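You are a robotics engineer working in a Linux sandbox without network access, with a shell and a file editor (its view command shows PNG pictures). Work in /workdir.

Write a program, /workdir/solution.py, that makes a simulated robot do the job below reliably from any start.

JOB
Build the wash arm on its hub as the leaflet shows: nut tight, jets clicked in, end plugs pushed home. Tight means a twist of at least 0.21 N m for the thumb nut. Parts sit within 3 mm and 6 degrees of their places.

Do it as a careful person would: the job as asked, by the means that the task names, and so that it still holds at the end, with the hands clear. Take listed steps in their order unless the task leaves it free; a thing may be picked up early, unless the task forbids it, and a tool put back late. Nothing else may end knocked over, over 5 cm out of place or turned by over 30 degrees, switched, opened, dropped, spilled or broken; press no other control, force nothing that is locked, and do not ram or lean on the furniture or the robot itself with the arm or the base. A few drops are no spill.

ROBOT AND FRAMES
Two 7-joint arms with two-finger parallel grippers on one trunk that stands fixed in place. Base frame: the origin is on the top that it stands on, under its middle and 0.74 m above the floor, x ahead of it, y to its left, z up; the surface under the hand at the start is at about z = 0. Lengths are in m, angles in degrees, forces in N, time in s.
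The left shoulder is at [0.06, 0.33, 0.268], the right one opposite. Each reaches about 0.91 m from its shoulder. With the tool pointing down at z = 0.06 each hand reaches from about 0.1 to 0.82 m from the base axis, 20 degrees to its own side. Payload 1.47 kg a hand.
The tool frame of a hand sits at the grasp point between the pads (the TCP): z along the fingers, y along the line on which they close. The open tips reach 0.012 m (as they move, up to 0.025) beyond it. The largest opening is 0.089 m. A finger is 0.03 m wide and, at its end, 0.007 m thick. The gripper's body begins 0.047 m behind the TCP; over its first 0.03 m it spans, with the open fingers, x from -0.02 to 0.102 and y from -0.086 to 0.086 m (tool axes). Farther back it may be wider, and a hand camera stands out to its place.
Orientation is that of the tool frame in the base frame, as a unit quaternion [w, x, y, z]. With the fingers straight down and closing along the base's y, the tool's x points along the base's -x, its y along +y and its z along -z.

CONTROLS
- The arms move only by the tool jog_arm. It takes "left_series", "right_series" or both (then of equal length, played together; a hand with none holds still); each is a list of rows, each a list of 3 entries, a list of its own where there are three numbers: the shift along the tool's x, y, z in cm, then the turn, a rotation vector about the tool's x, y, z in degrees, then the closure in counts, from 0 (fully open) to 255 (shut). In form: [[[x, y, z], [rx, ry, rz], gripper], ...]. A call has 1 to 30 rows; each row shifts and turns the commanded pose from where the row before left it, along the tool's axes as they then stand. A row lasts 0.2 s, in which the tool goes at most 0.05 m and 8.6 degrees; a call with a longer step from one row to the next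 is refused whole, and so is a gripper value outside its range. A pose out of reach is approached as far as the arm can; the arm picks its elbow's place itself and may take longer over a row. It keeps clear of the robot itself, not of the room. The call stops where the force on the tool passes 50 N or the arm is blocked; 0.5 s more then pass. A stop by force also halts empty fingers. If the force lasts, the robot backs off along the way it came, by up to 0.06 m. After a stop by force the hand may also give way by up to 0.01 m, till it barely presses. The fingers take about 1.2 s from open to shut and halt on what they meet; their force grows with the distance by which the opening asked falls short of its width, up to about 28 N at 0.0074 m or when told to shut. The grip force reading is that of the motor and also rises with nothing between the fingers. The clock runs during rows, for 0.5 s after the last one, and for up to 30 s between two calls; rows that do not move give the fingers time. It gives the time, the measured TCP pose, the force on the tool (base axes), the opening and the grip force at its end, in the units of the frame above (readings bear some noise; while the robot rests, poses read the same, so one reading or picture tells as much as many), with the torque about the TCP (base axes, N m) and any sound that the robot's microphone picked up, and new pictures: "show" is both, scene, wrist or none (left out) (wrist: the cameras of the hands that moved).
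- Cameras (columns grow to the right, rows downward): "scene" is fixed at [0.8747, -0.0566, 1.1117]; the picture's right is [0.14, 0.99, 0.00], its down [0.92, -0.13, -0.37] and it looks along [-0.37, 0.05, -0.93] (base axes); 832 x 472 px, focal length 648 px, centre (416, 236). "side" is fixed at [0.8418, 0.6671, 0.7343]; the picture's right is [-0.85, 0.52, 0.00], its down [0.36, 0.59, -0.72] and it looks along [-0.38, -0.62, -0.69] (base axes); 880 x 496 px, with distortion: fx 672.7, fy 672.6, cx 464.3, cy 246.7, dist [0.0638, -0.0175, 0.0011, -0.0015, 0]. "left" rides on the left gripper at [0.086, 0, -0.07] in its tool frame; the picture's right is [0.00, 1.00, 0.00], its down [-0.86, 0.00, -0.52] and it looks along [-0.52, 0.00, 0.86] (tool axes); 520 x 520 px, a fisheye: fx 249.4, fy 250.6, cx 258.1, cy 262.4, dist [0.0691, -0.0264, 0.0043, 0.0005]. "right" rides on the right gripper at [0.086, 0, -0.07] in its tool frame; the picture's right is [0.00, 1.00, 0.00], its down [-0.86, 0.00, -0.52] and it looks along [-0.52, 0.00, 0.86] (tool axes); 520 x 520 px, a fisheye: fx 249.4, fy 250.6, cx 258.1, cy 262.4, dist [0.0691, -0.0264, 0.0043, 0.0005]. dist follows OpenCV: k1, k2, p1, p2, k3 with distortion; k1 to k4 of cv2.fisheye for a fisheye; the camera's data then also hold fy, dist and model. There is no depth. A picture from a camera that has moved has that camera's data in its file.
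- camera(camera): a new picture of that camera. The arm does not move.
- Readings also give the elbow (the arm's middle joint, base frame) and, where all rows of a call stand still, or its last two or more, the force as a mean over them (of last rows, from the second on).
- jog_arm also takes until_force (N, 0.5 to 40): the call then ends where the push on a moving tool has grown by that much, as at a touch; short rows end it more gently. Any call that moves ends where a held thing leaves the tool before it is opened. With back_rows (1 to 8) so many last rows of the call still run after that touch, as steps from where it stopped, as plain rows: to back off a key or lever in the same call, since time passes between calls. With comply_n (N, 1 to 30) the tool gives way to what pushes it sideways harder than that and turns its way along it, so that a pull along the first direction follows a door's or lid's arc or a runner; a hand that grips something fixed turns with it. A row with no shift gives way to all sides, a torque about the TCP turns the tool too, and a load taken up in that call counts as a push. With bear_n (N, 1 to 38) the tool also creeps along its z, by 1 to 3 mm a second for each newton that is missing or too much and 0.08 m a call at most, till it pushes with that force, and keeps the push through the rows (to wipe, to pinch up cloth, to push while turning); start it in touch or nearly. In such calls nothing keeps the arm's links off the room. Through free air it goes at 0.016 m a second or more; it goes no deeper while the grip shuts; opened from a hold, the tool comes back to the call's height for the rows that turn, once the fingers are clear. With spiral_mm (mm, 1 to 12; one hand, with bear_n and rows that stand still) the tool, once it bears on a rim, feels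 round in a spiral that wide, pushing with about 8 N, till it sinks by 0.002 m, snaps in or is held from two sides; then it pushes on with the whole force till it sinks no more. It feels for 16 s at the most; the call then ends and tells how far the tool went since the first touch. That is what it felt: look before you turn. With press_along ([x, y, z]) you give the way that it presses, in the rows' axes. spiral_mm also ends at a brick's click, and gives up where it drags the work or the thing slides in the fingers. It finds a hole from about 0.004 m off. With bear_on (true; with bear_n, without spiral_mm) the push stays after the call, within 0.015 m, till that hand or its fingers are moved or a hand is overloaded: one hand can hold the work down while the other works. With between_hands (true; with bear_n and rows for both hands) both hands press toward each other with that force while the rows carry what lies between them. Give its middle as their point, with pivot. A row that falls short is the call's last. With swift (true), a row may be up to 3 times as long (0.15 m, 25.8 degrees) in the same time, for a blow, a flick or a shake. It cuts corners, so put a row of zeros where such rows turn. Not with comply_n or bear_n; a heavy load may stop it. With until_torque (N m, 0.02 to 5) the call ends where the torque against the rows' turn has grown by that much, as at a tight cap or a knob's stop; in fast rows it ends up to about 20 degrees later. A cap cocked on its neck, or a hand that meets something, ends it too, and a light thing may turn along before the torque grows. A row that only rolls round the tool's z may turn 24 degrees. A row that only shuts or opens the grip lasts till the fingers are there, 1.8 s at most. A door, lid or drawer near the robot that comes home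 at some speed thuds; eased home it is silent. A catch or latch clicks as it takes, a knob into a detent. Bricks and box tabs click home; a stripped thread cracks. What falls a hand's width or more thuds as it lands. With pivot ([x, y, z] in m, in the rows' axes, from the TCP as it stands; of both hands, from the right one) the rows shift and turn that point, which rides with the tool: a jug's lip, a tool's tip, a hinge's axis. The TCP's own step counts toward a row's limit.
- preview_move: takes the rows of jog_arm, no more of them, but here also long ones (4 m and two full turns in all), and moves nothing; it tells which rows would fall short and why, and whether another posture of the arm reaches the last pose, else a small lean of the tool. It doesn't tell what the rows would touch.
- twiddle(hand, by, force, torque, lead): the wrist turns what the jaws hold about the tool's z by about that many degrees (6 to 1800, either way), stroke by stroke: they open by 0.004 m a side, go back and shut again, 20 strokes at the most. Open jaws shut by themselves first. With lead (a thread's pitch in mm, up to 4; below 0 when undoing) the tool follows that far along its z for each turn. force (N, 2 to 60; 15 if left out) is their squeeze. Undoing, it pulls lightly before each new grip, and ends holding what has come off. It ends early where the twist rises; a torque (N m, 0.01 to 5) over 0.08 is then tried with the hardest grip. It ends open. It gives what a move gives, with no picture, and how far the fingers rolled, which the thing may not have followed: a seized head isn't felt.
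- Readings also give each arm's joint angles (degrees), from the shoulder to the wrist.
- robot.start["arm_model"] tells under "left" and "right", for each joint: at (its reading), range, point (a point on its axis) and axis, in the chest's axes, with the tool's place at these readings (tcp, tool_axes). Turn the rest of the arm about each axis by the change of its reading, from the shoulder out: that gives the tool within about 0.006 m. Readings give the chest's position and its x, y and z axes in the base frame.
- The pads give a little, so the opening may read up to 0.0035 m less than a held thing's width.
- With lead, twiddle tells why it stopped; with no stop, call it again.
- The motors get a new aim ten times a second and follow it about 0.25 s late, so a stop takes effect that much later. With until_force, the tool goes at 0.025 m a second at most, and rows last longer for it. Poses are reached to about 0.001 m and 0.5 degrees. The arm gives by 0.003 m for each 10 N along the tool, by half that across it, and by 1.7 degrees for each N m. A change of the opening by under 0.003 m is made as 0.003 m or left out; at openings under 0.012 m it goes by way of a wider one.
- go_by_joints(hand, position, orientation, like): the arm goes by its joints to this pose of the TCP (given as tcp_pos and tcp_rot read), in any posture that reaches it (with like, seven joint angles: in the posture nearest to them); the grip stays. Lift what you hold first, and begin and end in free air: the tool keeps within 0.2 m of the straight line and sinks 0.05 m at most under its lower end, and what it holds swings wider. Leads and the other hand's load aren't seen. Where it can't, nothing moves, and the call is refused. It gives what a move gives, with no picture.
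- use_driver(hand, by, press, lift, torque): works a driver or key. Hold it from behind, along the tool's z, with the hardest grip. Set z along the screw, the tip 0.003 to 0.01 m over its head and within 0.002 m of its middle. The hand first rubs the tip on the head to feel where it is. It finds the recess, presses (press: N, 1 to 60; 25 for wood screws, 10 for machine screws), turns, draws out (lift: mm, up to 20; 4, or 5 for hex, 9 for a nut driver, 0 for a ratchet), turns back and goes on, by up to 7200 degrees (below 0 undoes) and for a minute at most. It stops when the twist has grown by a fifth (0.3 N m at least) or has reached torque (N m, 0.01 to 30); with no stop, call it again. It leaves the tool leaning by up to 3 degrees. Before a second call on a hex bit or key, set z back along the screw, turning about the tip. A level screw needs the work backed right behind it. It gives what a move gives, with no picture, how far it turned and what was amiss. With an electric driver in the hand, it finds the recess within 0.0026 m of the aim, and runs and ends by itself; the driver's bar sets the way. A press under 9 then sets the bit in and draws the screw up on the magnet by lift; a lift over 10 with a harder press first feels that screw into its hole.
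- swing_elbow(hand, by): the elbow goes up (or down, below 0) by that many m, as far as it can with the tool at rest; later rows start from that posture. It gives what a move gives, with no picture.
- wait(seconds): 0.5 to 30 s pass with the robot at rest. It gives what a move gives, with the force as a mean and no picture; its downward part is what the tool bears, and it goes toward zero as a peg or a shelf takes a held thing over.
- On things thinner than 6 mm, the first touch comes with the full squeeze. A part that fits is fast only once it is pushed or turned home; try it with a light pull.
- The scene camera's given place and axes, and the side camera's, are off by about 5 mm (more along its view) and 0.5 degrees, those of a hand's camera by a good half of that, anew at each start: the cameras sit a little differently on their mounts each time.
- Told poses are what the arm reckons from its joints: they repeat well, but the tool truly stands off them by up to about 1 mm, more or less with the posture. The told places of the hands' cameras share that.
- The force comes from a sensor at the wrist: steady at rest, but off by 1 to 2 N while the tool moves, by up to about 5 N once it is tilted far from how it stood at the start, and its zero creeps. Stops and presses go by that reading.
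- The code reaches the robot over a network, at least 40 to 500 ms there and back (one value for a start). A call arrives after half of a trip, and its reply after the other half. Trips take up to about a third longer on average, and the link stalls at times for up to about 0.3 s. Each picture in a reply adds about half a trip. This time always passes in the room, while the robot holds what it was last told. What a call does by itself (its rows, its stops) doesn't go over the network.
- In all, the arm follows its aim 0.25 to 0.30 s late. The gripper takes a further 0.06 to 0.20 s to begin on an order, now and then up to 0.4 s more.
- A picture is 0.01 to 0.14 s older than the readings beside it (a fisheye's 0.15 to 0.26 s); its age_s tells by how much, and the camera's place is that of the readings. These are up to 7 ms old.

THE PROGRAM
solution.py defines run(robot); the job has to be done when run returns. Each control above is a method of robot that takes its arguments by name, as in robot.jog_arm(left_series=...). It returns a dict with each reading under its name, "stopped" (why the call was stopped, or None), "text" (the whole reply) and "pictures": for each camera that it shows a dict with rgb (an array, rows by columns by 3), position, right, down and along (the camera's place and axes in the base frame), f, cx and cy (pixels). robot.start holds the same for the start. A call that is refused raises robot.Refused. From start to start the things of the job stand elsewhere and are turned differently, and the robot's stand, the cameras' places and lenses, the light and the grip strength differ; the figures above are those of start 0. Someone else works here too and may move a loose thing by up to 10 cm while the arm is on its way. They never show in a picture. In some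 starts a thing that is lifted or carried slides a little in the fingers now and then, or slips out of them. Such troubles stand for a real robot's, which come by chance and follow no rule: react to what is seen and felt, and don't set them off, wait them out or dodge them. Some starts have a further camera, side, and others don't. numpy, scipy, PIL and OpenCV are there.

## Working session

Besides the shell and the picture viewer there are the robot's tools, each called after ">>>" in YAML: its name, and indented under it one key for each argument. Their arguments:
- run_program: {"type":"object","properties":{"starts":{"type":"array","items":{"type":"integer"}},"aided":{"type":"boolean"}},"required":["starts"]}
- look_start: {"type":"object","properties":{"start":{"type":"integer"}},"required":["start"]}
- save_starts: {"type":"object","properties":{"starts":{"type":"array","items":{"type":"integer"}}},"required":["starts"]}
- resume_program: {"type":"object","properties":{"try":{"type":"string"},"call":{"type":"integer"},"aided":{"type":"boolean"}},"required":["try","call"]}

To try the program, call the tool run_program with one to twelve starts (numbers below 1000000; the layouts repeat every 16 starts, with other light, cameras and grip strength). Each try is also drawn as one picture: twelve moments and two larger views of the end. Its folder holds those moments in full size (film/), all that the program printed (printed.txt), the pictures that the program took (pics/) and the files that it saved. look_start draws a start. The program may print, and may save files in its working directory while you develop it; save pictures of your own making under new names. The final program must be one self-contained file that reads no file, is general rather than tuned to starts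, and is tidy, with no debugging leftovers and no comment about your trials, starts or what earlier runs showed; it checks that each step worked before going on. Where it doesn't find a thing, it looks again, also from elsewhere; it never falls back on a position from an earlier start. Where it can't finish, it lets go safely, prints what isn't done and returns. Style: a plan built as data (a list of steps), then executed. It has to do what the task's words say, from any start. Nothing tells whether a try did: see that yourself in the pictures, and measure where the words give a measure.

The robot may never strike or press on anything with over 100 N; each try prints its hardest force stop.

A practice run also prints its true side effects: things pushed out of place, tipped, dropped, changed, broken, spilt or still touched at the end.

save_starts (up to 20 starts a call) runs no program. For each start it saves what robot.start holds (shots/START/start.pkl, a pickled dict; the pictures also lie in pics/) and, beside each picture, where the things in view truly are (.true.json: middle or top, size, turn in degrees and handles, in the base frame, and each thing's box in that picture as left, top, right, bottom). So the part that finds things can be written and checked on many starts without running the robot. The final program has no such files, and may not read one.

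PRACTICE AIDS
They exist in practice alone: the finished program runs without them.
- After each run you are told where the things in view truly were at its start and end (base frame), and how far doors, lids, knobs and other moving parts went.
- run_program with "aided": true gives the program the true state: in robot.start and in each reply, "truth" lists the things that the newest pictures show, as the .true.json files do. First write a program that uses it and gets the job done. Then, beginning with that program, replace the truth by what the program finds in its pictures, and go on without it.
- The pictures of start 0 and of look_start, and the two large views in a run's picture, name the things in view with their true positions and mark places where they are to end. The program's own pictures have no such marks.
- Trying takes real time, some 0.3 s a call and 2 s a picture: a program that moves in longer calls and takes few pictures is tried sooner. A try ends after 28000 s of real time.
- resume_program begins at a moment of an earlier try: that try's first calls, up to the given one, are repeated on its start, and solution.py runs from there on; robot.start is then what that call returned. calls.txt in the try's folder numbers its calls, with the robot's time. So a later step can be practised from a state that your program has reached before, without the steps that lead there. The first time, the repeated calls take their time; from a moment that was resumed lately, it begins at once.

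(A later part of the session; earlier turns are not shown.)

```bash
cd /workdir && cat src/75_planning.py
```

```text
# ---------------------------------------------------------------- planning grips and ways

LEAST_GAP = 0.8 * MM
BODY_GAP = 8 * MM
CARRY_HEIGHT = 0.115
LONGEST_DROP = 0.012
FAIR_COST = 6.0
BETWEEN_HANDS = 0.45 * X
NUT_WIDTH, TUBE_WIDTH, BOSS_WIDTH = 0.032, 0.030, 0.042

# The band along a part's axis that the pads may take and half its thickness across (mm), and the
# angles between the fingers and that axis with which the part can be seated.
GRIPS = {
    "ring": (-4.5, 4.5, 11, (0,)),
    "spacer": (-4, 4, 11, (0,)),
    "nut": (-2.5, 8.5, 11, (0, 30, 60, 90)),
    "arm": (-8, 16, 11, (0,)),
    "plug": (7, 21, 10.5, (-90, 90, -60, 60)),
    **dict.fromkeys(JETS, (-3, 6, 8, (0, 90, 84))),
}
ANY_LEAN = (0, 90, -90, 30, -30, 60, -60, 120, -120, 150, -150, 180)


@dataclass(eq=False)
class Route:
    """How a hand gets to a tool pose: by its joints to a lookout, then to a hover pose, then straight in."""
    tool: np.ndarray
    back: np.ndarray
    width: float
    opening: float
    load: Thing
    room: float
    cost: float
    hand: Hand = None
    lookout: np.ndarray = None
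    posture: np.ndarray = None
    end_posture: np.ndarray = None

    @property
    def hover(self):
        return moved(self.tool, self.back)

    def resembles(self, other):
        return other is not None and self.hand is other.hand and all(apart(self.hover, other.hover) < (0.025, 17))


def cheapest(routes):
    return min(filter(None, routes), key=lambda route: route.cost, default=None)


def is_fair(route, care=1.0):
    return bool(route and route.cost * care < FAIR_COST)


def rise_needed(tool, opening, load):
    """How far a hand must rise to travel over the things on the table."""
    return CARRY_HEIGHT - min(thing.points()[:, 2].min() for thing in gripper(tool, opening) + carried(tool, load))


def free_way(obstacles, tool, back, width, load=None):
    """The straight way in to a tool pose, with the fingers as wide as there is room for; else None."""
    def gap(share, opening):
        return clearance(gripper(moved(tool, share * back), opening)[:1], obstacles, 4 * MM)

    if tool[2, 2] > 0.05 or gap(0, width) < LEAST_GAP or clearance(gripper(tool, width)[1:], obstacles, 0.01) < BODY_GAP:
        return None
    ways = []
    for play in (7 * MM, 4 * MM, 2 * MM) if width else (0,):
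        opening = width + 2 * play
        room = min(gap(share, opening) for share in (0.1, 0.4, 1)) if gap(0, opening) > LEAST_GAP else 0
        if room > LEAST_GAP:
            least = min(room, play or room)
            ways.append(Route(tool, back, width, opening, load, least, 0.4 * (4 - least / MM)))
        if room > 3 * MM:
            break
    return cheapest(ways)


def link_gap(balls, obstacles):
    return np.min([obstacle.distance(balls).min(-1) for obstacle in obstacles], axis=0) - LINK_RADIUS


def shoulder_gaps(bench, linkage, postures):
    """The gaps to the leaflet of the shoulder as it turns to each posture, and of the upper arm over it."""
    leaflet = [TABLE] + bench.known("leaflet")
    beside = [link_gap(linkage.shoulder_balls(PARKED + share * (postures - PARKED))[:, :1], leaflet) for share in (0.4, 0.7, 1)]
    return np.min(beside, axis=0), link_gap(linkage.shoulder_balls(postures)[:, 1:], leaflet) - 0.012


def follow(bench, way, obstacles, roll):
    """The way with the best lookout and postures for its hand, which also has to roll at its end; else None."""
    hand, linkage = way.hand, way.hand.linkage

    def trails_along(trails, start, end, jump=0.5):
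        for pose in between(start, end, 0.05, 25):
            if len(trails):
                postures, reached = linkage.solve(pose, trails[:, -1])
                reached &= np.abs(postures - trails[:, -1])[:, :6].max(1) < jump
                trails = np.concatenate([trails, postures[:, None]], 1)[reached]
        return trails

    rolled = way.tool @ turn(Z, roll)
    trails = linkage.postures(rolled)[:, None]
    trails = trails_along(trails_along(trails, rolled, way.tool, 0.2), way.tool, way.hover)
    rise = max(0.05, rise_needed(way.hover, way.opening, way.load))
    routes = []
    for side, back in ((1, 1), (-1, 1), (0, 0.4)):
        lookout = moved(way.hover, level(way.tool[:3, :3] @ (-0.05 * back, 0.05 * side, -rise * back)) + rise * Z)
        whole = trails_along(trails, way.hover, lookout)
        if not len(whole) or clearance(gripper(lookout, way.opening) + carried(lookout, way.load), obstacles) < 0.015:
            continue
        postures = whole.reshape(-1, 7)
        gaps = link_gap(linkage.balls(postures), obstacles)
        beside, over = shoulder_gaps(bench, linkage, postures)
        costs = linkage.strain(postures) + ramp(gaps, 0.03, 0) + 8 * ramp(beside, 0.008, -0.03) + 5 * ramp(over, 0.015, -0.005)
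        costs[(gaps < 0.005) | (over < -0.008) | (beside < -0.03)] = np.inf
        costs = costs.reshape(len(whole), -1).max(1) + 0.25 * np.abs(whole[:, -1] - hand.posture).max(1) + (side == 0)
        if costs.min() < np.inf:
            trail = whole[costs.argmin()]
            routes.append(replace(way, cost=way.cost + costs.min(), lookout=lookout, posture=trail[-1], end_posture=trail[0]))
    return cheapest(routes)


def reach(bench, hand, ways, beside=None, roll=0.0):
    """The best route for a hand along one of the ways; it keeps to the route that it is on, if it can."""
    other = bench.other(hand)
    posture = beside.end_posture if beside else other.posture if other.route else PARKED
    obstacles, ways, route = bench.obstacles(), [replace(way, hand=hand) for way in ways if way], None
    roomy, bare = (bench.robot_parts(other, posture, link) for link in ("link with berth", "link"))
    for way in ways:
        way.cost += bench.failures(way) - 2 * way.resembles(hand.route)
    for way in sorted(ways, key=lambda way: way.cost):
        robot_parts = bare if way.resembles(hand.route) else roomy
        if (not route or way.cost + 0.4 < route.cost) and clearance(gripper(way.tool, way.opening), robot_parts) > 0.02:
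            route = cheapest([route, follow(bench, way, obstacles + robot_parts, roll)])
    return route


def alike(kind, pose, step=20):
    """The poses in which a part of this kind looks the same."""
    return [pose @ turn(Z, spin) for spin in range(0, 360, 180 if kind in ("plug", "arm") else step)]


def tidied(part):
    """The part's pose without the small errors of a fit; for a round part with its y axis level."""
    pose = part.pose @ turn(X, 180) if part.kind in ("ring", "spacer") and tilt(part.pose) > 90 else part.pose
    if part.kind == "arm":
        return pose
    lean = wrap(tilt(pose), 90)
    square = flat(part.place, heading(pose[:3, 2]) * (6 < tilt(pose) < 174)) @ turn(Y, tilt(pose) - lean * (abs(lean) <= 6))
    spin = heading((inverse(square) @ pose)[:3, 0]) * (part.kind == "plug")
    return square @ turn(Z, spin - wrap(spin, 90) * (abs(wrap(spin, 90)) < 6))


def holds(kind, leans):
    """Poses of the finger tips in a part's own frame, the surest grips first."""
    low, high, thickness, _ = GRIPS[kind]
    band = np.linspace(low - high, high - low, 9) / 2
    for lean in leans:
        sine, cosine = np.sin(np.radians(lean)), np.cos(np.radians(lean))
        deepest = (band[-1] - 1.4) * abs(cosine) + (thickness - 1.4) * abs(sine)
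        options = []
        for aside, bite in product((0, -5, 5, -9, 9, -11.3), deepest * np.array((1, 0.6, 0.3) if lean else (1,))):
            cover = ramp(np.minimum(15 - np.abs(aside + band * sine), bite + band * cosine), -1, 3).mean()
            tips = downward((low + high) / 2 * MM * Z, 0, lean) @ shift(-aside * MM, 0, bite * MM)
            options += [(cover + 0.01 * (bite - abs(aside)), tips)] * int(cover > 0.6)
        yield from (tips for _, tips in sorted(options, key=lambda option: -option[0]))


def grip_way(obstacles, part, tips):
    """The way to take a part between the fingers, with their tips at the given pose."""
    across = apply(inverse(tips), part.points())[:, 1]
    width = np.ptp(across)
    tool = tips @ shift(0, across.min() + width / 2, -tip_reach(width))
    return free_way(obstacles, tool, -0.035 * tool[:3, 2], width)


def square_grips(bench, part, tip_poses, quarter=0):
    """For each way of holding the part squarely, the free ways to take it so."""
    obstacles, part = bench.obstacles(part), part.at(tidied(part))
    for tips in tip_poses:
        poses = [pose for pose in alike(part.kind, part.pose @ turn(Z, quarter)) if abs(pose[2, 1]) < 0.6]
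        ways = filter(None, (grip_way(obstacles, part, pose @ tips) for pose in poses))
        yield [replace(way, cost=way.cost + 4 * abs(way.tool[2, 1])) for way in ways]


def rough_grips(bench, part):
    """The free ways to pinch a part from above, however it lies: good enough to move it clear."""
    obstacles, part = bench.obstacles(part), part.at(tidied(part))
    depth = max(part.place[2] - 6 * MM, ground(part.place, bench.supports()) + 1.5 * MM)
    for aside in (0, 6, -6, 10, -10, 13, -13):
        tips = [downward(level(part.place) + depth * Z, yaw) @ shift(aside * MM) for yaw in range(0, 360, 15)]
        ways = filter(None, (grip_way(obstacles, part, pose) for pose in tips))
        yield [replace(way, cost=way.cost + (way.width - 0.016) / 0.01) for way in ways]


def plan_transfer(bench, part, grips, onward):
    """The route to take a part in the first roomy grip for which onward(hand, load) finds a route too."""
    routes = []
    for ways in filter(None, grips):
        for hand in sorted(bench.hands, key=lambda hand: not hand.route):
            further = onward(hand, part.at(inverse(ways[0].tool) @ tidied(part)))
            route = further and reach(bench, hand, ways)
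            if route and route.resembles(hand.route):
                return route
            if route:
                routes.append(replace(route, cost=route.cost + further.cost + 0.1 * len(routes)))
        if len(routes) > 4 or routes and cheapest(routes).room > 3 * MM:
            break
    return cheapest(routes)


def overhang(arm, parts):
    """How far the wash arm hangs over the room that a hand needs at any of the parts, from 0 to 1."""
    return max((ramp(arm.distance(level(part.place) + arm.place * Z), 0.1, 0.02) for part in parts), default=0.0)


def seat_poses(bench, seat):
    """The poses in which a part may rest in its seat; the wash arm may point anywhere."""
    return alike("hub" if seat is ARM else seat.kind, bench.seated(seat).pose, 15 if seat.kind in JETS else 20)


def plan_seating(bench, hand, load, seat, short=0.0):
    """The route that brings a held part to its seat, or to so far short of it."""
    obstacles, ways = bench.obstacles(), []
    for pose in seat_poses(bench, seat):
        tool = pose @ shift(z=short) @ inverse(load.pose)
        if clearance([load.at(pose)], [thing for thing in bench.surroundings() if thing.kind in KEEP_OUT]) > 5 * MM:
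            way = free_way(obstacles, tool, (seat.free - seat.loose - short + 0.012) * pose[:3, 2], load_width(load), load)
            hindrance = seat is ARM and overhang(load.at(pose), bench.known(*SMALL_PARTS))
            ways.append(way and replace(way, cost=way.cost + 2 * hindrance))
    route = reach(bench, hand, ways)
    if route and seat in PLUG_SEATS and not (bench.other(hand).route or plan_steadying(bench, seat, route)):
        return None
    return route


def load_width(load):
    return np.ptp(load.points()[:, 1])


def seating_holds(kind):
    """The holds that leave a part free to go into its seat."""
    low, _, _, leans = GRIPS[kind]
    corners = [FINGER_HALF_WIDTH * X, -FINGER_HALF_WIDTH * X]
    return [tips for tips in holds(kind, leans) if apply(tips, corners)[:, 2].min() > (low - 8 * (kind == "nut")) * MM]


def lies_handily(bench, part):
    """Whether a hand can well take a part in a hold that suits its seat, wherever that is."""
    if sum(length(origin(route.tool) - part.place) < 0.04 for route in bench.failed_routes) > 1 and part.kind != "arm":
        return False
    return any(reach(bench, hand, [way for way in ways if way.room > 2 * LEAST_GAP])
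               for ways in square_grips(bench, part, seating_holds(part.kind)) for hand in bench.hands)


def plan_fetch(bench, part, seat):
    """The route to take a part so that the same hand can seat it."""
    return plan_transfer(bench, part, square_grips(bench, part, seating_holds(part.kind)),
                         lambda hand, load: plan_seating(bench, hand, load, seat))


def can_fetch(bench, part, seat, care):
    """Whether a part can be taken and seated; with care up to 1, also at a fair cost and with the wash arm a little astray."""
    route = plan_fetch(bench, part, seat)
    if not is_fair(route, care):
        return False
    load = part.at(inverse(route.tool) @ tidied(part))
    return all(plan_seating(bench.swung(degrees * care), route.hand, load, seat) for degrees in (-5, 5))


def free_spots(bench, near):
    """The roomiest places in easy reach on the table between the large things, the nearer the better."""
    outline = np.vstack([thing.points() for thing in bench.known("board", "rest", "tray") + [bench.hub]])
    hull = cv2.convexHull(outline[:, :2].astype(np.float32))
    places = np.array([place for place in level(near) + grid(0.44, 0.02) if cv2.pointPolygonTest(hull, place[:2], True) > 0.04])
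    things, berths = bench.things + bench.assembly(), {"leaflet": 0.08, "tray": 0.04}
    room = np.min([thing.distance(places + height * Z) - berths.get(thing.kind, 0)
                   for thing in things for height in (0.005, 0.055)], axis=0)
    stretch = np.min([length(places - level(hand.linkage.shoulder)) for hand in bench.hands], axis=0)
    merit = np.minimum(room, 0.07) - 0.1 * length(places - level(near)) - 0.5 * np.maximum(np.abs(stretch - 0.47) - 0.1, 0)
    for route in bench.failed_routes:
        merit -= 0.02 * (length(places - level(origin(route.tool))) < 0.06)
    for _ in range(3):
        spot = places[merit.argmax()]
        merit[length(places - spot) < 0.08] = -np.inf
        yield spot


def plan_laying(bench, hand, load, near):
    """The route to lay a held part on a free spot, at its handy tilt and with room to take it again."""
    obstacles, lean, spin = bench.obstacles(), handy_tilt(load), heading(load.pose[1, :3]) - 90
    for spot in free_spots(bench, near):
        ways = []
        for yaw, half in product(range(0, 360, 30), (0, 180) if lean % 180 else (0,)):
            part = load.at(flat(spot, yaw) @ turn(Y, lean) @ turn(Z, half - spin))
            part = part.at(moved(part.pose, -part.points()[:, 2].min() * Z))
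            tool = part.pose @ inverse(load.pose)
            drop = max(MM, 2 * MM - gripper(tool, load_width(load))[0].points()[:, 2].min())
            if drop < LONGEST_DROP and clearance([part], obstacles[1:]) > 0.01:
                way = free_way(obstacles, moved(tool, drop * Z), 0.03 * Z, load_width(load), load)
                room = clearance(gripper(downward(spot + 0.026 * Z, yaw) @ shift(0.012), 0.03), obstacles[1:])
                ways.append(way and replace(way, cost=way.cost + 3 * ramp(room, 0.03, 0.01)))
        route = reach(bench, hand, ways)
        if route:
            return route
    return None


def handy_tilt(load):
    """The tilt at which to lay a held part down so that it is easier to seat."""
    if load.kind == "plug":
        return 180 if abs(load.pose[1, 0]) > 0.7 else 90
    return 90 if load.kind in JETS else 0


def plan_regrip(bench, part, near):
    """The route to take a part so that it can be laid down more handily."""
    quarters = (0, 90) if part.kind == "plug" else (0,)
    grips = (ways for quarter in quarters for ways in square_grips(bench, part, holds(part.kind, ANY_LEAN), quarter))
    return plan_transfer(bench, part, grips, lambda hand, load: plan_laying(bench, hand, load, near))


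def plan_meeting(bench, hand, load):
    """The route for a hand to point at the other one, high in front of the trunk."""
    side = np.sign(hand.linkage.shoulder[1])
    tool = downward(BETWEEN_HANDS + (0, 0.045 * side, 0.25), -90 * side, 90)
    return reach(bench, hand, [free_way(bench.obstacles(), tool, -0.03 * tool[:3, 2], NUT_WIDTH, load)])


def plan_by_collar(bench, nut):
    """The route to take an upturned nut by its collar, which leaves its head free for the other hand."""
    ways = [replace(way, opening=NUT_WIDTH - 5 * MM) for way in next(square_grips(bench, nut, [shift(z=-4.2 * MM)]))]
    return plan_transfer(bench, nut, [ways], partial(plan_meeting, bench))


def plan_setting_aside(bench, hand, load, near):
    """The route to set a held part on a free spot just as it is held, with the fingers down."""
    drop = max(load.points()[:, 2].max(), tip_reach(load_width(load)) + MM) + MM
    obstacles = bench.obstacles()
    for spot in free_spots(bench, near):
        tools = [downward(spot + drop * Z, yaw) for yaw in range(0, 360, 30)]
        route = reach(bench, hand, [free_way(obstacles, tool, 0.03 * Z, load_width(load), load) for tool in tools
                                    if clearance(carried(tool, load), obstacles[1:]) > 5 * MM])
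        if route:
            return route
    return None


def plan_pinch(bench, part, near):
    """The route to take a part anyhow so that it can be set aside."""
    return plan_transfer(bench, part, rough_grips(bench, part), lambda hand, load: plan_setting_aside(bench, hand, load, near))


def plan_from_above(bench, tips, width, without=None, roll=0.0):
    """The route for either hand to a place for its finger tips, with the fingers down."""
    tools = [downward(tips + tip_reach(width) * Z, heading(bench.hub.pose[:3, 0]) + yaw) for yaw in range(0, 360, 180 if roll else 30)]
    ways = [free_way(bench.obstacles(without), tool, (0.06 if roll else 0.025) * Z, width) for tool in tools]
    return cheapest(reach(bench, hand, ways, roll=roll) for hand in bench.hands)


def swings_freely(bench, degrees):
    sweep = [bench.swung(angle).seated(seat) for angle in np.linspace(0, degrees, 24)[1:] for seat in [ARM] + PLUG_SEATS
             if seat in bench.short]
    return clearance(sweep, bench.known("leaflet") + [thing for thing in bench.surroundings() if thing.kind == "tray"]) > 5 * MM


def plan_swing(bench, degrees):
    """The route to take the wash arm by its boss and turn it."""
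    return plan_from_above(bench, bench.seated(ARM).place - 6 * MM * Z, BOSS_WIDTH, ARM, -degrees)


def plan_steadying(bench, seat, beside):
    """The route to take the wash arm by its sides, beside the hand that brings a plug to this seat."""
    inward, obstacles, ways = -bench.seated(seat).pose[:3, 2], bench.obstacles(ARM), []
    for distance, yaw, lean in product((0.11, 0.06, 0.15), (0, 180), (0, 20, -20, 40, 60)):
        tips = downward(bench.seated(ARM).place + distance * inward, heading(inward) + yaw, lean) @ shift(z=9 * MM)
        way = free_way(obstacles, tips @ shift(z=-tip_reach(TUBE_WIDTH)), 0.045 * Z, TUBE_WIDTH)
        ways.append(way and replace(way, cost=abs(lean) / 40 + 5 * abs(distance - 0.11)))
    return reach(bench, bench.other(beside.hand), ways, beside)


def plan_end_push(bench, hand, seat, beside=None):
    """The route to set the shut fingers against the plug in a seat."""
    pose = bench.seated(seat).pose
    outward, face = pose[:3, 2], apply(pose, 20.5 * MM * Z)
    obstacles, ways = bench.obstacles(), []
    for side, slant in product((1, -1), (0, 20, 35, 50, 60, 70)):
        corner = downward(face + 2 * MM * outward - 8 * MM * (slant == 0) * Z, heading(-side * outward), side * slant)
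        way = free_way(obstacles, corner @ shift(-side * FINGER_HALF_WIDTH, 0, -tip_reach(0)), 0.025 * outward, 0)
        ways.append(way and replace(way, cost=slant / 40))
    return reach(bench, hand, ways, beside)


def plan_both_pushes(bench):
    """The route for one hand against the first plug, such that the other hand gets to the second."""
    routes = [plan_end_push(bench, hand, PLUG_SEATS[0]) for hand in bench.hands]
    pairs = [(route, plan_end_push(bench, bench.other(route.hand), PLUG_SEATS[1], route)) for route in routes if route]
    return cheapest(replace(route, cost=route.cost + other.cost) for route, other in pairs if other)


def plan_joint_path(bench, hand, goal):
    """Postures that lead a hand to the goal posture clear of everything, leaning back where it has to."""
    obstacles = bench.obstacles() + bench.robot_parts(bench.other(hand), bench.other(hand).posture)

    def gap(posture):
        tool = hand.linkage.forward(posture[None])[0][0]
        return min(clearance(gripper(tool, hand.opening) + carried(tool, hand.load), obstacles, 0.015),
                   link_gap(hand.linkage.balls(posture[None]), obstacles)[0] + 0.005)

    def brushing(legs):
        over = shoulder_gaps(bench, hand.linkage, np.vstack([samples(*leg) for leg in legs]))[1]
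        return round(max(5 * MM - over.min(), 0) / (4 * MM))

    def samples(first, last):
        return np.linspace(first, last, int(np.degrees(np.abs((last - first) * (1, 1, 1, 1, 0.6, 0.6, 0.3)).max()) / 2.5) + 2)

    def waypoints(first, last):
        """So many that the tool neither strays far from a straight line nor tips a load much between two."""
        tools = hand.linkage.forward(samples(first, last))[0]
        twists = np.array([twist_between(*pair) for pair in zip(tools, tools[1:])])
        moves = max(length(twists[:, :3]).sum() / 0.45, np.degrees(length(twists[:, 3:5]).sum()) / 50 * bool(hand.load))
        return np.linspace(first, last, int(moves) + 2)[1:]

    start = hand.posture
    needed = min(gap(start), gap(goal)) - 4 * MM
    lifts = [np.radians(degrees) * np.array([0, -1, 0, -0.5, 0, 1.5, 0]) for degrees in (6, 12, 24)]
    detours = [[]] + [vias for lift in lifts for vias in ([(start + goal) / 2 + lift], [start + lift, goal + lift])] + [[PARKED]]
    detours += [[start + lifts[1], PARKED, goal + lifts[1]], [np.r_[goal[0], start[1:]] + lifts[1]], [np.r_[start[0], goal[1:]] + lifts[1]]]
    paths = [[start, *(np.clip(via, hand.linkage.lower, hand.linkage.upper) for via in vias), goal] for vias in detours]
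    for legs in sorted((list(zip(corners, corners[1:])) for corners in paths), key=brushing):
        if all(gap(posture) > needed for leg in legs for posture in samples(*leg)[1:]):
            return [posture for leg in legs for posture in waypoints(*leg)]
    raise Refusal(f"the {hand.side} hand has no free way")
```

```bash
cd /workdir && cat src/80_looking.py
```

```text
# ---------------------------------------------------------------- getting about

def drawn_back(hand):
    """Where a hand gets to when it is drawn straight back to the start of its route."""
    back = unit(hand.route.back)
    return moved(hand.aim, max(0, (origin(hand.route.hover) - origin(hand.aim)) @ back) * back)


def leave(hand):
    """Draws a hand back along its route and lifts it to travelling height."""
    clear = drawn_back(hand) if hand.route else hand.aim
    hand.route = None
    rise = rise_needed(clear, hand.opening, hand.load)
    poses = between(hand.aim, clear, 0.012, 8) * int(apart(hand.aim, clear)[0] > MM)
    poses += between(clear, moved(clear, rise * Z), 0.025, 8) * int(rise > 3 * MM)
    if poses:
        hand.jog(poses)


def go(bench, hand, posture):
    leave(hand)
    if np.abs(posture - hand.posture).max() > 0.1:
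        for waypoint in plan_joint_path(bench, hand, posture):
            hand.go_by_joints(waypoint)


def make_way(bench, hand):
    """Parks a hand; if it is hemmed in, the other one goes first."""
    try:
        go(bench, hand, PARKED)
    except Refusal:
        go(bench, bench.other(hand), PARKED)
        go(bench, hand, PARKED)


def park(bench):
    for hand in bench.hands:
        make_way(bench, hand)


def start_on(bench, route):
    """Brings a hand to the lookout of a route; the other hand makes way unless it is at work."""
    if not route:
        raise Setback("no hand can get there")
    hand, other = route.hand, bench.other(route.hand)
    if not other.route:
        make_way(bench, other)
    leave(hand)
    if not hand.load:
        hand.open_to(route.opening)
    bench.failed_routes.append(route)
    go(bench, hand, route.posture)
    hand.route = bench.failed_routes.pop()
    return hand


def approach(bench, plan, refresh):
    """Brings a hand to the hover pose of a planned route, looking and planning anew on the way."""
    route = plan()
    for _ in range(4):
        hand, views = start_on(bench, route), []
        for stage in ("lookout", "hover"):
            views.append(hand.look(getattr(route, stage)))
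            refresh(hand, views)
            route = plan()
            if not hand.route.resembles(route):
                break
            hand.route = route
        else:
            if not hand.load:
                hand.open_to(route.opening)
            hand.settle(route.hover)
            return hand
        leave(hand)
    raise Setback("things do not stay where they were seen")


# ---------------------------------------------------------------- keeping track of things

# The height of each large thing's origin, and the middles of the strips of the table where it may stand.
LARGE_THINGS = {"leaflet": (0.136, (0.2,)), "tray": (0, (0.25,)), "board": (0, (0.35, 0.6)), "rest": (0, (0.35, 0.6)),
                "hub": (0, (0.35, 0.6)), "arm": (0.025, (0.35, 0.6))}
GOOD_FIT, LEAST_FIT = 0.5, 0.3
FAINTNESS = 0.22  # What a ground of its own colour may take from the score of a part.


def look_round(hand):
    """Views from high over the table, with the camera on three sides; they also calibrate its mount."""
    yaw = -22 * np.sign(hand.linkage.shoulder[1])
    place = level(hand.linkage.shoulder) + 0.38 * toward(yaw) + 0.38 * Z
    hand.open_to(FULL_OPENING)
    views, pictures = [], []
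    for roll in (-60, 0, 60):
        postures = hand.linkage.postures(downward(place, yaw + roll))
        hand.go_by_joints(postures[hand.linkage.strain(postures).argmin()])
        views.append(hand.look(hand.aim))
        pictures.append(hand.picture)
    mount = calibrate_mount(pictures)[0]
    for view in views:
        view.pose = view.pose @ inverse(hand.mount) @ mount
    hand.mount, hand.overviews = mount, views
    hand.go_by_joints(PARKED)
    return views


def get_ready(bench):
    for hand in sorted(bench.hands, key=lambda hand: hand.pose[1, 3] * hand.linkage.shoulder[1]):
        if hand.pose[2, 3] < 0.34:
            hand.move(moved(hand.aim, (0.34 - hand.pose[2, 3]) * Z))
        look_round(hand)


def search_table(kind, views):
    """The best match for a large thing anywhere on the table."""
    height, strips = LARGE_THINGS[kind]
    matches = []
    for y, x in product(sorted(np.arange(-0.875, 0.7, 0.25), key=abs), strips):
        matches.append(search(kind, np.array((x, y, height)), 0.13, views))
        if is_sure(matches[-1], 0.45):
            break
    return best(matches)


def fixed_view(bench, camera):
    return [View(bench.hands[0].call("camera", bench.hands[0].aim, camera=camera)["pictures"][camera])]


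def find_large_things(bench):
    """Finds the large things with one camera after another, now and then beginning with another one.

    Gives whether the hub was among them; it and the wash arm may need a closer look.
    """
    sources = [partial(fixed_view, bench, "scene")] + [partial(look_round, hand) for hand in reversed(bench.hands)]
    sources += [partial(fixed_view, bench, "side")] * ("side" in bench.robot.start["pictures"])
    first = bench.surveys % 3 == 0
    kinds = [kind for kind in LARGE_THINGS if kind not in ("hub", "arm") or ARM not in bench.short]
    found = {kind: Thing(kind, np.eye(4)) for kind in kinds}
    for take_views in sources[first:] + sources[:first]:
        views = take_views()
        for kind in kinds:
            if not is_sure(found[kind]):
                found[kind] = best([found[kind], search_table(kind, views)])
        if all(map(is_sure, found.values())):
            break
    found = {kind: thing for kind, thing in found.items() if is_sure(thing) or kind not in ("hub", "arm", "board")}
    if "board" not in found or not (bench.hub or "hub" in found):
        raise Lost("the cameras do not show both the hub and the board")
    leaflet = search("leaflet", found["leaflet"].place, 0.05, [view for hand in bench.hands for view in hand.overviews])
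    if is_sure(leaflet, 0.25):
        found["leaflet"] = leaflet
    if hub := found.pop("hub", None):
        bench.hub = hub.at(frame(bench.hub.pose if bench.hub else np.eye(4), hub.place))
    bench.things = list(found.values())
    return bool(hub)


def find_work(bench):
    """Finds the hub with all that is on it, by a close look at each place where it may stand."""
    work, scene = bench.work(), fixed_view(bench, "scene")
    squares = [work.place + (x, y, 0) for x, y in product((-0.1, 0.1), repeat=2)]
    whole = best(search(work.kind, square, 0.11, scene, shape=work.shape) for square in squares)
    foot = best(search("hub", square, 0.11, scene) for square in squares)
    found = replace(work, score=LEAST_FIT)
    for guess in (whole, work, foot):
        if found.score < GOOD_FIT:
            place_hub(bench, guess)
            views = views_of(bench, guess.place, 0.2)
            place_hub(bench, fit_work(bench, views[:1]))
            found = best([found, fit_work(bench, views)])
    place_hub(bench, found)
    if found.score <= LEAST_FIT:
        raise Lost("no camera shows the hub")


def views_of(bench, place, height=0.11):
    """Two views of a place on the table from a hand over it, from higher up if need be; none if it is out of reach."""
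    for rise in (0, 0.06, 0.12):
        tools = [downward(level(place) - 0.03 * toward(yaw) + (height + rise) * Z, yaw) for yaw in range(0, 360, 45)]
        ways = [free_way(bench.obstacles(), tool, 0.03 * Z, FULL_OPENING - 14 * MM) for tool in tools]
        if route := cheapest(reach(bench, hand, ways) for hand in bench.hands):
            hand = start_on(bench, route)
            views = [hand.look(route.lookout), hand.look(route.hover)]
            leave(hand)
            return views
    return []


def hide_work(bench, views):
    for view in views:
        view.mask(hull for part in bench.assembly()[1:] for hull in part.hulls())


def add_parts(bench, centre, half_size, views, margin=0.0):
    hide_work(bench, views)
    if views:
        bench.things += find_parts(bench.missing(), centre, half_size, views, bench.things + [bench.hub], margin)


def refit(board, views):
    found = fit(board, views, LEVEL_SLACK, reaches=WIDE_REACHES)
    if found.score > GOOD_FIT:
        board.pose = found.pose


def survey(bench):
    """Finds anew all that lies on the table."""
    park(bench)
    bench.surveys += 1
    if not find_large_things(bench):
        find_work(bench)
    if bench.missing():
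        board = bench.known("board")[0]
        views = [view for x in (-0.06, 0.06) for view in views_of(bench, apply(board.pose, x * X))]
        board.pose = search("board", board.place, 0.1, views).pose
        refit(board, views)
        add_parts(bench, board.place, 0.24, views)


def seek(bench, kind):
    """Looks for a part farther and farther from where one was last seen, and for a fainter and fainter one."""
    board = bench.known("rest" if kind == "arm" else "board")[0]
    near = level(bench.last_seen.get(kind, board.place))
    across = sorted((board.place[1], bench.hub.place[1]))
    places = [np.array((x, y, 0)) for x in (0.3, 0.45, 0.6) for y in np.arange(across[0] - 0.3, across[1] + 0.3, 0.18)]
    places = [near] + sorted(places, key=lambda place: length(place - near))
    for margin, place in [*product((0, -FAINTNESS / 2), places[:4]), *product((0, -FAINTNESS), places)]:
        if kind == "arm":
            bench.things += filter(None, [find_arm(bench, place, views_of(bench, place, 0.2), GOOD_FIT + margin / 2)])
        else:
            add_parts(bench, place, 0.15, views_of(bench, place, 0.13), margin)
        if bench.known(kind):
            return bench.known(kind)
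    raise Setback(f"no {kind} is to be seen")


def find_again(bench, part, views):
    """A small part as the views show it, also if it has been moved some way; else None.

    One view alone tells little of how a part is turned, so it is only asked whether the part is still there.
    """
    found = rated(part, charts_of(part, 5 * MM, views), SHIFT_SLACK, bench.supports())
    if len(views) > 1 or not is_sure(found):
        found = best([replace(found, score=found.score + 0.05 * is_sure(found)), search(part.kind, part.place, 0.012, views, bench.supports())])
    known = [thing for thing in bench.things if thing is not part] + bench.assembly()
    for stale in range(len(views)):
        if not is_sure(found):
            found = best([found] + find_parts({part.kind: 1}, part.place, 0.13, views[stale:], known))
    return found if is_sure(found, -FAINTNESS) else None


def find_arm(bench, near, views, least_score):
    """The wash arm near a place or on the hub's shaft, whichever way up it lies; else None."""
    guesses = [guess for roll in (0, 90) for guess in arm_guesses(level(near) + 0.022 * Z, 0.18, roll, views, 14)]
    guesses += [guess for height in (0.055, 0.08) for guess in arm_guesses(bench.hub.place + height * Z, 0.01, 0, views, 3)]
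    fits = [fit_arm(guess, views) for guess in bench.known("arm") + guesses if views]
    fits = [fit_arm(found, views) for found in sorted(fits, key=lambda found: -found.score)[:3]]
    return best(fits) if fits and best(fits).score > least_score else None


def sight_part(bench, part, views):
    """Updates where a loose part lies, and the boards beside it."""
    bench.last_seen[part.kind] = part.place
    hide_work(bench, views)
    for board in bench.known("board") + [thing for thing in bench.known("tray", "rest") if thing.distance(part.place) < 0.05]:
        refit(board, views)
    found = find_arm(bench, part.place, views, LEAST_FIT) if part.kind == "arm" else find_again(bench, part, views)
    if not found:
        bench.things.remove(part)
        raise Setback(f"the {part.kind} is not where it was")
    part.pose, part.score = found.pose, found.score


def fit_work(bench, views):
    """The hub with all that is on it, as the views show it; a single view also shows if it was moved far."""
    work = bench.work()
    places, poses = [work.place], [work.pose]
    if len(views) == 1:
        places += [search("hub", work.place + (x, y, 0), 0.06, views).place for x, y in product((-0.055, 0.055), repeat=2)]
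        poses += [search("arm", bench.seated(ARM).place, 0.11, views).pose] if ARM in bench.short else []
    near, *others = (fit(work.at(frame(pose, place)), views, LEVEL_SLACK, reaches=WIDE_REACHES) for pose, place in product(poses, places))
    near.score += 0.03
    return best([near] + [found for found in others if views[0].sees(found.place + grid(0.06, 0.03)).mean() > 0.3])


def sight_hub(bench, views):
    """Updates the hub's place and the turn of the wash arm on it."""
    found = fit_work(bench, views)
    if found.score < LEAST_FIT and len(views) > 1:
        found = fit_work(bench, views[-1:])
    if found.score < LEAST_FIT:
        raise Lost("the hub is not where it was")
    place_hub(bench, found)


def place_hub(bench, found):
    yaw = heading(bench.hub.pose[:3, 0])
    swing = wrap(heading(found.pose[:3, 0]) - yaw, 180) * (found.kind != "hub")
    bench.hub = bench.hub.at(flat(level(found.place), yaw + swing))


def sight_seat(bench, seat, view):
    """Sharpens the hub's place by the edges near the mouth of a seat."""
    mouth = apply(bench.hub.pose @ seat.pose, (seat.mouth + SHAPES[seat.kind].points[:, 2].min()) * Z)
    place_hub(bench, fit(bench.work(), [view], LEVEL_SLACK, focus=mouth))


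def sight_load(hand, felt=False):
    """Updates how the held part sits in the fingers.

    One camera cannot tell the distance of a small part, so that is taken to have moved either
    across its axis or, unless its end has just been felt, along it.
    """
    view, load = View(hand.picture, hand.mount), hand.load
    fingers = gripper(np.eye(4), hand.opening)[:1]
    if load.kind == "arm":
        guesses = [load.at(turned(turned(load.pose, Y, lean), Z, yaw)) for lean, yaw in product((0, -6, 6), (0, -4, 4))]
        hand.load = best(fit(guess, [view], [3 * MM, 0.3 * MM, 3 * MM, FIXED, 0.1, 0.1], fingers, WIDE_REACHES) for guess in guesses)
        return
    along = X if abs(load.pose[0, 2]) > 0.7 else Z
    fits = []
    for way, distances, doubt in ((X + Z - along, (0, -3, 3), 0.0), (along, () if felt else (-6, -3, 3, 6), 0.04)):
        for distance, lean in product(distances, (0, -10, 10)):
            guess = load.at(turned(moved(load.pose, distance * MM * way), Y, lean))
            fits.append(fit(guess, [view], [*(2 * MM * way + 0.1 * MM * Y + FIXED), FIXED, 0.02, FIXED], fingers))
            step = hand.pose[:3, :3] @ (fits[-1].place - load.place)
            fits[-1].score -= doubt + 30 * length(step) + 25 * min(step[2], 0) + 0.006 * apart(fits[-1].pose, load.pose)[1]
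    hand.load = best(fits)


def sits_in(bench, seat, views):
    """Whether the views show a part in its seat; of a plug they also tell how far it stands out."""
    part, home = bench.seated(seat), bench.hub.pose @ seat.pose
    guesses = [part.at(home @ shift(z=short)) for short in np.arange(0, seat.mouth, 3 * MM)] if seat in PLUG_SEATS else [part]
    fits = []
    for chart, guess in product(charts_of(part, 5 * MM + seat.mouth * (seat in PLUG_SEATS), views), guesses):
        found = rated(guess, [chart], [MM, MM, 0.3 * MM] + [0.01] * 3, bench.assembly(seat))
        fits += [found] * int(found.score > 0.7 * LEAST_SCORE[part.kind] and apart(found.pose, guess.pose)[0] < 3.5 * MM)
    if fits and seat in PLUG_SEATS:
        short = apply(inverse(home), best(fits).place)[2]
        bench.short[seat] = short if short > seat.loose else min(bench.short[seat], seat.loose)
    return bool(fits)


def confirm(bench, seat, views):
    """Makes sure that a part sits in its seat, with a second look if the first leaves a doubt."""
    if not sits_in(bench, seat, views):
        views = views_of(bench, bench.seated(seat).place, 0.13)
        sight_hub(bench, views)
        if not sits_in(bench, seat, views):
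            bench.last_seen[seat.kind] = bench.seated(seat).place
            del bench.short[seat]
            raise Setback(f"the {seat.name} does not sit in its place")
```

```bash
cd /workdir && cat src/85_skills.py src/90_plan.py
```

```text
# ---------------------------------------------------------------- handling the parts

NUT_TORQUE, NUT_LEAD = 0.33, 1.25


def close_on(hand, name):
    """Goes to the end of the hand's route and shuts the fingers on what is there."""
    if hand.feel(hand.route.tool, 4) > 3 * MM:
        raise Setback(f"the fingers met something on their way to the {name}")
    hand.open_to(0)
    if hand.opening < 5 * MM:
        raise Setback(f"the fingers missed the {name}")


def take(bench, part, plan):
    """Picks a loose part up by the route that plan gives, and gives the hand."""
    hand = approach(bench, plan, lambda hand, views: sight_part(bench, part, views))
    hand.taking_route = hand.route
    close_on(hand, part.kind)
    held = inverse(hand.pose) @ tidied(part)
    bench.things.remove(part)
    hand.load = part.at(moved(held, -held[1, 3] * Y))
    leave(hand)
    return hand


def release(hand):
    """Lets go, draws back, and gives the views from there and from the route's lookout."""
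    lookout = hand.route.lookout
    hand.open_to(max(hand.route.opening, hand.opening + 4 * MM))
    close = hand.look(drawn_back(hand))
    leave(hand)
    return [close, hand.look(lookout)]


def lay_down(bench, route):
    hand = start_on(bench, route)
    hand.settle(route.hover)
    hand.feel(moved(route.tool, -3 * MM * Z), 3)
    part = carried(hand.pose, hand.load)[0]
    bench.things.append(part)
    sight_part(bench, part, release(hand))


def pass_over(bench, giver):
    """Passes a nut that is held by its collar to the other hand, which takes its head; gives that hand."""
    taker = bench.other(giver)
    for hand in (giver, taker):
        start_on(bench, plan_meeting(bench, hand, hand.load))
        hand.move(hand.route.hover)
        hand.settle(hand.route.tool)
    taker.feel(giver.pose @ shift(giver.load.place[0], 0, 2 * tip_reach(NUT_WIDTH) + 3.5 * MM) @ turn(X, 180), 4)
    taker.open_to(0)
    if abs(taker.opening - NUT_WIDTH) > 4 * MM:
        raise Setback("the other hand missed the nut")
    taker.load = carried(inverse(taker.pose) @ giver.pose, giver.load)[0]
    giver.open_to(giver.route.opening)
    for hand in (giver, taker):
        leave(hand)
    return taker


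def regrip(bench, part, near):
    """Lays an awkward part on a free spot: more handily if it can be held squarely, else as it comes."""
    def doubt(route):
        return bench.failures(route) + (not is_fair(route)) / 2 if route else np.inf

    squarely = doubt(plan_regrip(bench, part, near)) <= doubt(plan_pinch(bench, part, near))
    hand = take(bench, part, partial(plan_regrip if squarely else plan_pinch, bench, part, near))
    bench.failed_routes.append(hand.taking_route)
    lay_down(bench, (plan_laying if squarely else plan_setting_aside)(bench, hand, hand.load, near))


def swing(bench, degrees):
    hand = approach(bench, lambda: plan_swing(bench, degrees), lambda hand, views: sight_hub(bench, views))
    close_on(hand, "boss")
    hand.move(turned(hand.aim, Z, degrees))
    bench.hub = bench.swung(degrees).hub
    hand.open_to(hand.route.opening)
    leave(hand)


def swing_until(bench, feasible):
    """Turns the wash arm on its hub by the least angle that makes something feasible; False if none does."""
    if ARM not in bench.short:
        return False
    works = lru_cache(None)(lambda degrees: bool(feasible(bench.swung(degrees))))
    for margin, degrees in product((10, 0), sorted(range(-180, 181, 10), key=abs)[1:]):
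        if all(works((degrees + error) % 360) for error in (0, -margin, margin)) and swings_freely(bench, degrees):
            strokes = 1 if plan_swing(bench, 1.1 * degrees) else 2
            for _ in range(strokes):
                swing(bench, degrees / strokes)
            return True
    return False


def covers(bench, part):
    """Whether the wash arm hangs nearer over a part than it has to."""
    along, across, _ = np.abs(apply(inverse(bench.hub.pose), part.place))
    return overhang(bench.seated(ARM), [part]) > 0.25 and across < 2 * along


def fetch(bench, seat):
    """Takes a part for the seat so that it can be seated, and gives the hand."""
    seen_closely = []
    for care in (1, 1, 1, 1, 0.6, 0.6, 0, 0):
        parts = sorted(bench.known(seat.kind) or seek(bench, seat.kind), key=lambda part: -tilt(tidied(part)))
        handy = [part for part in parts if lies_handily(bench, part)]
        for part in handy:
            if can_fetch(bench, part, seat, care):
                hand = take(bench, part, lambda: plan_fetch(bench, part, seat))
                if abs(hand.opening - hand.taking_route.width) > 4 * MM:
                    raise Setback(f"the {part.kind} sits askew in the fingers")
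                hand.load.pose = pointed(hand.load.pose, unit(hand.load.pose[:3, 2] * (1, 0, 1)))
                return hand
        if parts[0] not in seen_closely:
            seen_closely.append(parts[0])
            sight_part(bench, parts[0], views_of(bench, parts[0].place, 0.07))
        elif seat is NUT and tilt(parts[0].pose) > 135 and plan_by_collar(bench, parts[0]):
            hand = pass_over(bench, take(bench, parts[0], lambda: plan_by_collar(bench, parts[0])))
            if plan_seating(bench, hand, hand.load, seat):
                return hand
            lay_down(bench, plan_laying(bench, hand, hand.load, origin(hand.pose)))
        elif handy:
            if not swing_until(bench, lambda swung: is_fair(plan_fetch(swung, handy[0], seat), care)):
                regrip(bench, handy[0], BETWEEN_HANDS)
        elif not (covers(bench, parts[0]) and swing_until(bench, lambda swung: not covers(swung, parts[0]))):
            regrip(bench, parts[0], BETWEEN_HANDS if seat in PLUG_SEATS else parts[0].place)
    raise Setback(f"the {seat.kind} cannot be taken the right way")


def next_try(offsets, misses):
    """Of the offsets from where the mouth was seen, the index of the likeliest one after these misses."""
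    chances = np.exp(-length(offsets) / (1.0 * MM))
    for miss in misses:
        chances *= 1 - 0.98 * np.exp(-(length(offsets - miss) / (0.9 * MM)) ** 2)
    return chances.argmax()


def entry_to(bench, hand, seat):
    """The tool pose at which the held part meets the mouth of its seat."""
    held = hand.pose @ hand.load.pose
    goal = min(seat_poses(bench, seat), key=lambda pose: apart(pose, held)[1])
    return goal @ shift(z=seat.mouth - seat.loose) @ inverse(hand.load.pose)


def lower_in(bench, hand, seat):
    """Lowers the held part into its seat as far as it goes lightly.

    Where it meets the rim, it is lifted and tried close by. At a shallow seat the first try is
    on the rim on purpose, so that sinking in can be told from the play of the parts.
    """
    def probe(reach, force):
        hand.feel(moved(entry, -(rim + reach) * Z), force)
        return seen[2] - hand.pose[2, 3] - rim

    sink, play = seat.mouth - seat.loose, 0.5 * MM + 0.02 * abs(seat.pose[0, 3])
    misses, seen, touch = [], np.zeros(3), None
    for _ in range(18):
        entry = entry_to(bench, hand, seat)
        misses, seen = misses * int(length(level(origin(entry) - seen)) < 1.5 * MM), origin(entry)
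        offsets = (hand.snapped(seen + grid(4 * MM, 0.5 * MM)) - seen) * (1, 1, 0)
        on_purpose, rim = (seat.rim, 0.0) if touch is None else (False, seen[2] - touch)
        misses.append(bench.hub.pose[:3, :3] @ seat.rim if on_purpose else offsets[next_try(offsets, misses)])
        entry = moved(entry, misses[-1])
        hand.move(moved(entry, max(3 * MM, hand.aim[2, 3] - seen[2]) * Z))
        depth = probe(12 * MM, 3) if on_purpose else probe(5 * MM, 8)
        if depth > 2 * MM and not on_purpose:
            depth = probe(sink + 6 * MM, 10)
        if depth > sink + 4 * MM:
            raise Lost(f"the {seat.name} meets nothing at its place")
        if depth > max(sink / 2, sink - 6 * MM) and not on_purpose:
            bench.short[seat] = seat.loose
            return
        touch, surprise = hand.pose[2, 3] if seat.rim else None, rim + depth - play
        sight_seat(bench, seat, hand.look(moved(entry, (5 * MM - min(surprise, 0)) * Z)))
        if MM < abs(surprise) < 10 * MM:
            hand.load.pose = moved(hand.load.pose, surprise * hand.load.pose[:3, 2])
        sight_load(hand, felt=True)
    raise Setback(f"the {seat.name} does not go in")


def feed_in(bench, hand, seat):
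    """Feels the held plug into the tube and pushes it on until it holds."""
    for aside, up in ((0, 0), (0, 0), (3, 1), (-3, -1)):
        entry, outward = entry_to(bench, hand, seat), bench.seated(seat).pose[:3, 2]
        hand.move(moved(entry, (5 * outward + aside * np.cross(Z, outward) + up * Z) * MM))
        hand.tare()
        hand.jog([hand.aim] * 10, may_stop=True, bear_n=16, spiral_mm=4, press_along=(-outward @ hand.aim[:3, :3]).tolist())
        depth = (origin(entry) - origin(hand.pose)) @ outward
        ease_off([hand])
        if depth > 5 * MM:
            bench.short[seat] = max(seat.loose, seat.mouth - depth)
            return
        sight_seat(bench, seat, hand.look(moved(entry, 0.012 * outward)))
        sight_load(hand)
    raise Setback(f"the {seat.name} does not go in")


def seat_part(bench, hand, seat):
    """Brings the held part to its seat and leaves it there; gives the views on drawing back.

    For a plug the other hand holds the wash arm still meanwhile.
    """
    def plan():
        return plan_seating(bench, hand, hand.load, seat, 2 * MM)

    def refresh(hand, views):
        sight_hub(bench, views)
        sight_seat(bench, seat, views[-1])
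        sight_load(hand)

    helper = None
    if seat in PLUG_SEATS:
        start_on(bench, plan())
        helper = approach(bench, lambda: plan_steadying(bench, seat, hand.route), lambda hand, views: sight_hub(bench, views))
        close_on(helper, "wash arm")
    approach(bench, plan, refresh)
    (feed_in if helper else lower_in)(bench, hand, seat)
    if seat is ARM:
        place_hub(bench, carried(hand.pose, hand.load)[0])
    views = release(hand)
    if helper:
        helper.open_to(helper.route.opening)
        leave(helper)
    sight_hub(bench, views)
    return views


def fit_part(bench, seat):
    """Fetches a part, sets it in its seat and makes sure that it sits there."""
    confirm(bench, seat, [] if seat in bench.short else seat_part(bench, fetch(bench, seat), seat))


def tighten(bench, seat):
    """Runs the nut down and twists it tight; if it binds before it is down, it is run back for a new start."""
    def refresh(hand, views):
        sight_hub(bench, views)
        sight_seat(bench, seat, views[-1])

    def comes_tight(degrees):
        reply = hand.call("twiddle", may_stop=True, hand=hand.side, by=degrees, force=25, torque=NUT_TORQUE,
                          lead=float(np.copysign(NUT_LEAD, degrees)))
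        run_down = np.copysign(reply["fingers rolled"], degrees) / 360 * NUT_LEAD * MM
        bench.short[seat] = np.clip(bench.short[seat] - run_down, 0.1 * MM, seat.loose)
        return "torque asked" in (reply["stopped"] or "")

    hand = approach(bench, lambda: plan_from_above(bench, bench.seated(seat).place - 3 * MM * Z, NUT_WIDTH, seat), refresh)
    if hand.feel(hand.route.tool, 4) > 3 * MM:
        raise Setback("the fingers met something on their way to the nut")
    tight = any(comes_tight(1080) for _ in range(4))
    if tight and bench.short[seat] > 2.5 * MM:
        comes_tight(-round((seat.loose - bench.short[seat]) / (NUT_LEAD * MM) * 360) - 180)
        raise Setback("the nut binds before it is down")
    confirm(bench, seat, release(hand))
    if not tight:
        raise Setback("the nut does not come tight")
    bench.short[seat] = 0.0


def click_in(bench, seat):
    """Presses a jet down with the shut fingers, leaning toward the hub so that the hub does not tip."""
    hand = approach(bench, lambda: plan_from_above(bench, bench.seated(seat).place + 13 * MM * Z, 0),
                    lambda hand, views: sight_hub(bench, views))
    hand.tare()
    if not 2 * MM < hand.feel(moved(hand.route.tool, -12 * MM * Z), 4) < 18 * MM:
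        leave(hand)
        confirm(bench, seat, [])
        raise Setback(f"the fingers did not meet the {seat.name}")
    if not press(hand, unit(1.8 * level(bench.hub.place - bench.seated(seat).place) - Z), 0.018):
        raise Setback(f"the {seat.name} gave way without a click")
    bench.short[seat] = 0.0


def touch_end(bench, seat, plan):
    """Sets a hand's shut fingers against the plug in a seat, and gives the hand."""
    hand = approach(bench, plan, lambda hand, views: sight_hub(bench, views))
    hand.tare()
    hand.feel(moved(hand.route.tool, -7 * MM * bench.seated(seat).pose[:3, 2]), 2.5)
    return hand


def push_plugs_home(bench, *seats):
    """Squeezes the wash arm lengthwise between both hands, one on each plug."""
    for care in (1, 0):
        if is_fair(plan_both_pushes(bench), care) or swing_until(bench, lambda swung: is_fair(plan_both_pushes(swung), care)):
            break
    first = touch_end(bench, seats[0], lambda: plan_both_pushes(bench))
    touch_end(bench, seats[1], lambda: plan_end_push(bench, bench.other(first), seats[1]))
    if not squeeze(*bench.hands, sum(map(bench.short.get, seats)) + 0.03):
        look_along(bench)
        raise Setback("the push met no firm stop")
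    bench.short.update(dict.fromkeys(seats, 0.0))


def look_along(bench):
    """Looks along the wash arm for every part that can be seen on it."""
    for hand in bench.hands:
        leave(hand)
    for side in (0, 1):
        views = views_of(bench, bench.seated(JET_SEATS[2 + side]).place, 0.15)
        sight_hub(bench, views)
        for seat in [NUT] + (JET_SEATS + PLUG_SEATS)[side::2]:
            confirm(bench, seat, views)


def inspect(bench):
    look_along(bench)
    if any(map(bench.short.get, PLUG_SEATS)):
        raise Setback("an end plug still stands out")


def let_go(bench):
    """Frees both hands from whatever they are at, and lays down what they hold."""
    for hand in bench.hands:
        if hand.route:
            bench.failed_routes.append(hand.route)
            if not hand.load:
                hand.open_to(hand.route.opening)
    for hand in bench.hands:
        leave(hand)
    for hand in bench.hands:
        if hand.load:
            aside = hand.load.kind != "arm" and plan_setting_aside(bench, hand, hand.load, origin(hand.pose))
            lay_down(bench, aside or hand.taking_route)


# ---------------------------------------------------------------- the plan

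@dataclass(eq=False)
class Step:
    """One step of the job; it is done while its seats are filled and, if it says so, home."""
    name: str
    action: callable
    seats: tuple = ()
    home: bool = False

    def holds_on(self, bench):
        return all(seat in bench.short and not (self.home and bench.short[seat]) for seat in self.seats)


PLAN = [
    Step("check the hand cameras", get_ready),
    Step("find the hub and the parts", survey),
    *(Step(f"fit the {seat.name}", fit_part, (seat,)) for seat in (RING, ARM, SPACER, NUT)),
    Step("tighten the thumb nut", tighten, (NUT,), home=True),
    *(Step(f"fit the {seat.name}", fit_part, (seat,)) for seat in JET_SEATS),
    *(Step(f"click in the {seat.name}", click_in, (seat,), home=True) for seat in JET_SEATS),
    *(Step(f"fit the {seat.name}", fit_part, (seat,)) for seat in PLUG_SEATS),
    Step("push both end plugs home", push_plugs_home, tuple(PLUG_SEATS), home=True),
    Step("look the wash arm over", inspect),
    Step("draw the hands clear", park),
]
TRIES_PER_STEP = 8


def attempt(name, action, *arguments):
    """Carries an action out, and gives the setback that it met, if any."""
    try:
        action(*arguments)
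    except Setback as setback:
        print(f"Could not {name}: {setback}.")
        return setback
    return None


def carry_out(bench, step, look_first):
    if look_first and bench.hub:
        survey(bench)
    step.action(bench, *step.seats)
    for hand in bench.hands:
        leave(hand)


def run(robot):
    bench, finished, setbacks = Bench(robot), set(), Counter()
    lost = False
    while left := [step for step in PLAN if step not in finished or not step.holds_on(bench)]:
        step = left[0]
        if setbacks[step] == TRIES_PER_STEP:
            attempt("draw the hands clear", park, bench)
            print("Not done:", "; ".join(step.name for step in left[:-1]))
            return
        setback = attempt(step.name, carry_out, bench, step, lost)
        if setback:
            finished.discard(step)
            setbacks[step] += 1
            all(attempt("let go", let_go, bench) for _ in range(3))
        else:
            finished.add(step)
        lost = isinstance(setback, Lost) or setback and setbacks[step] % 3 == 0
    print("The wash arm is built.")
```

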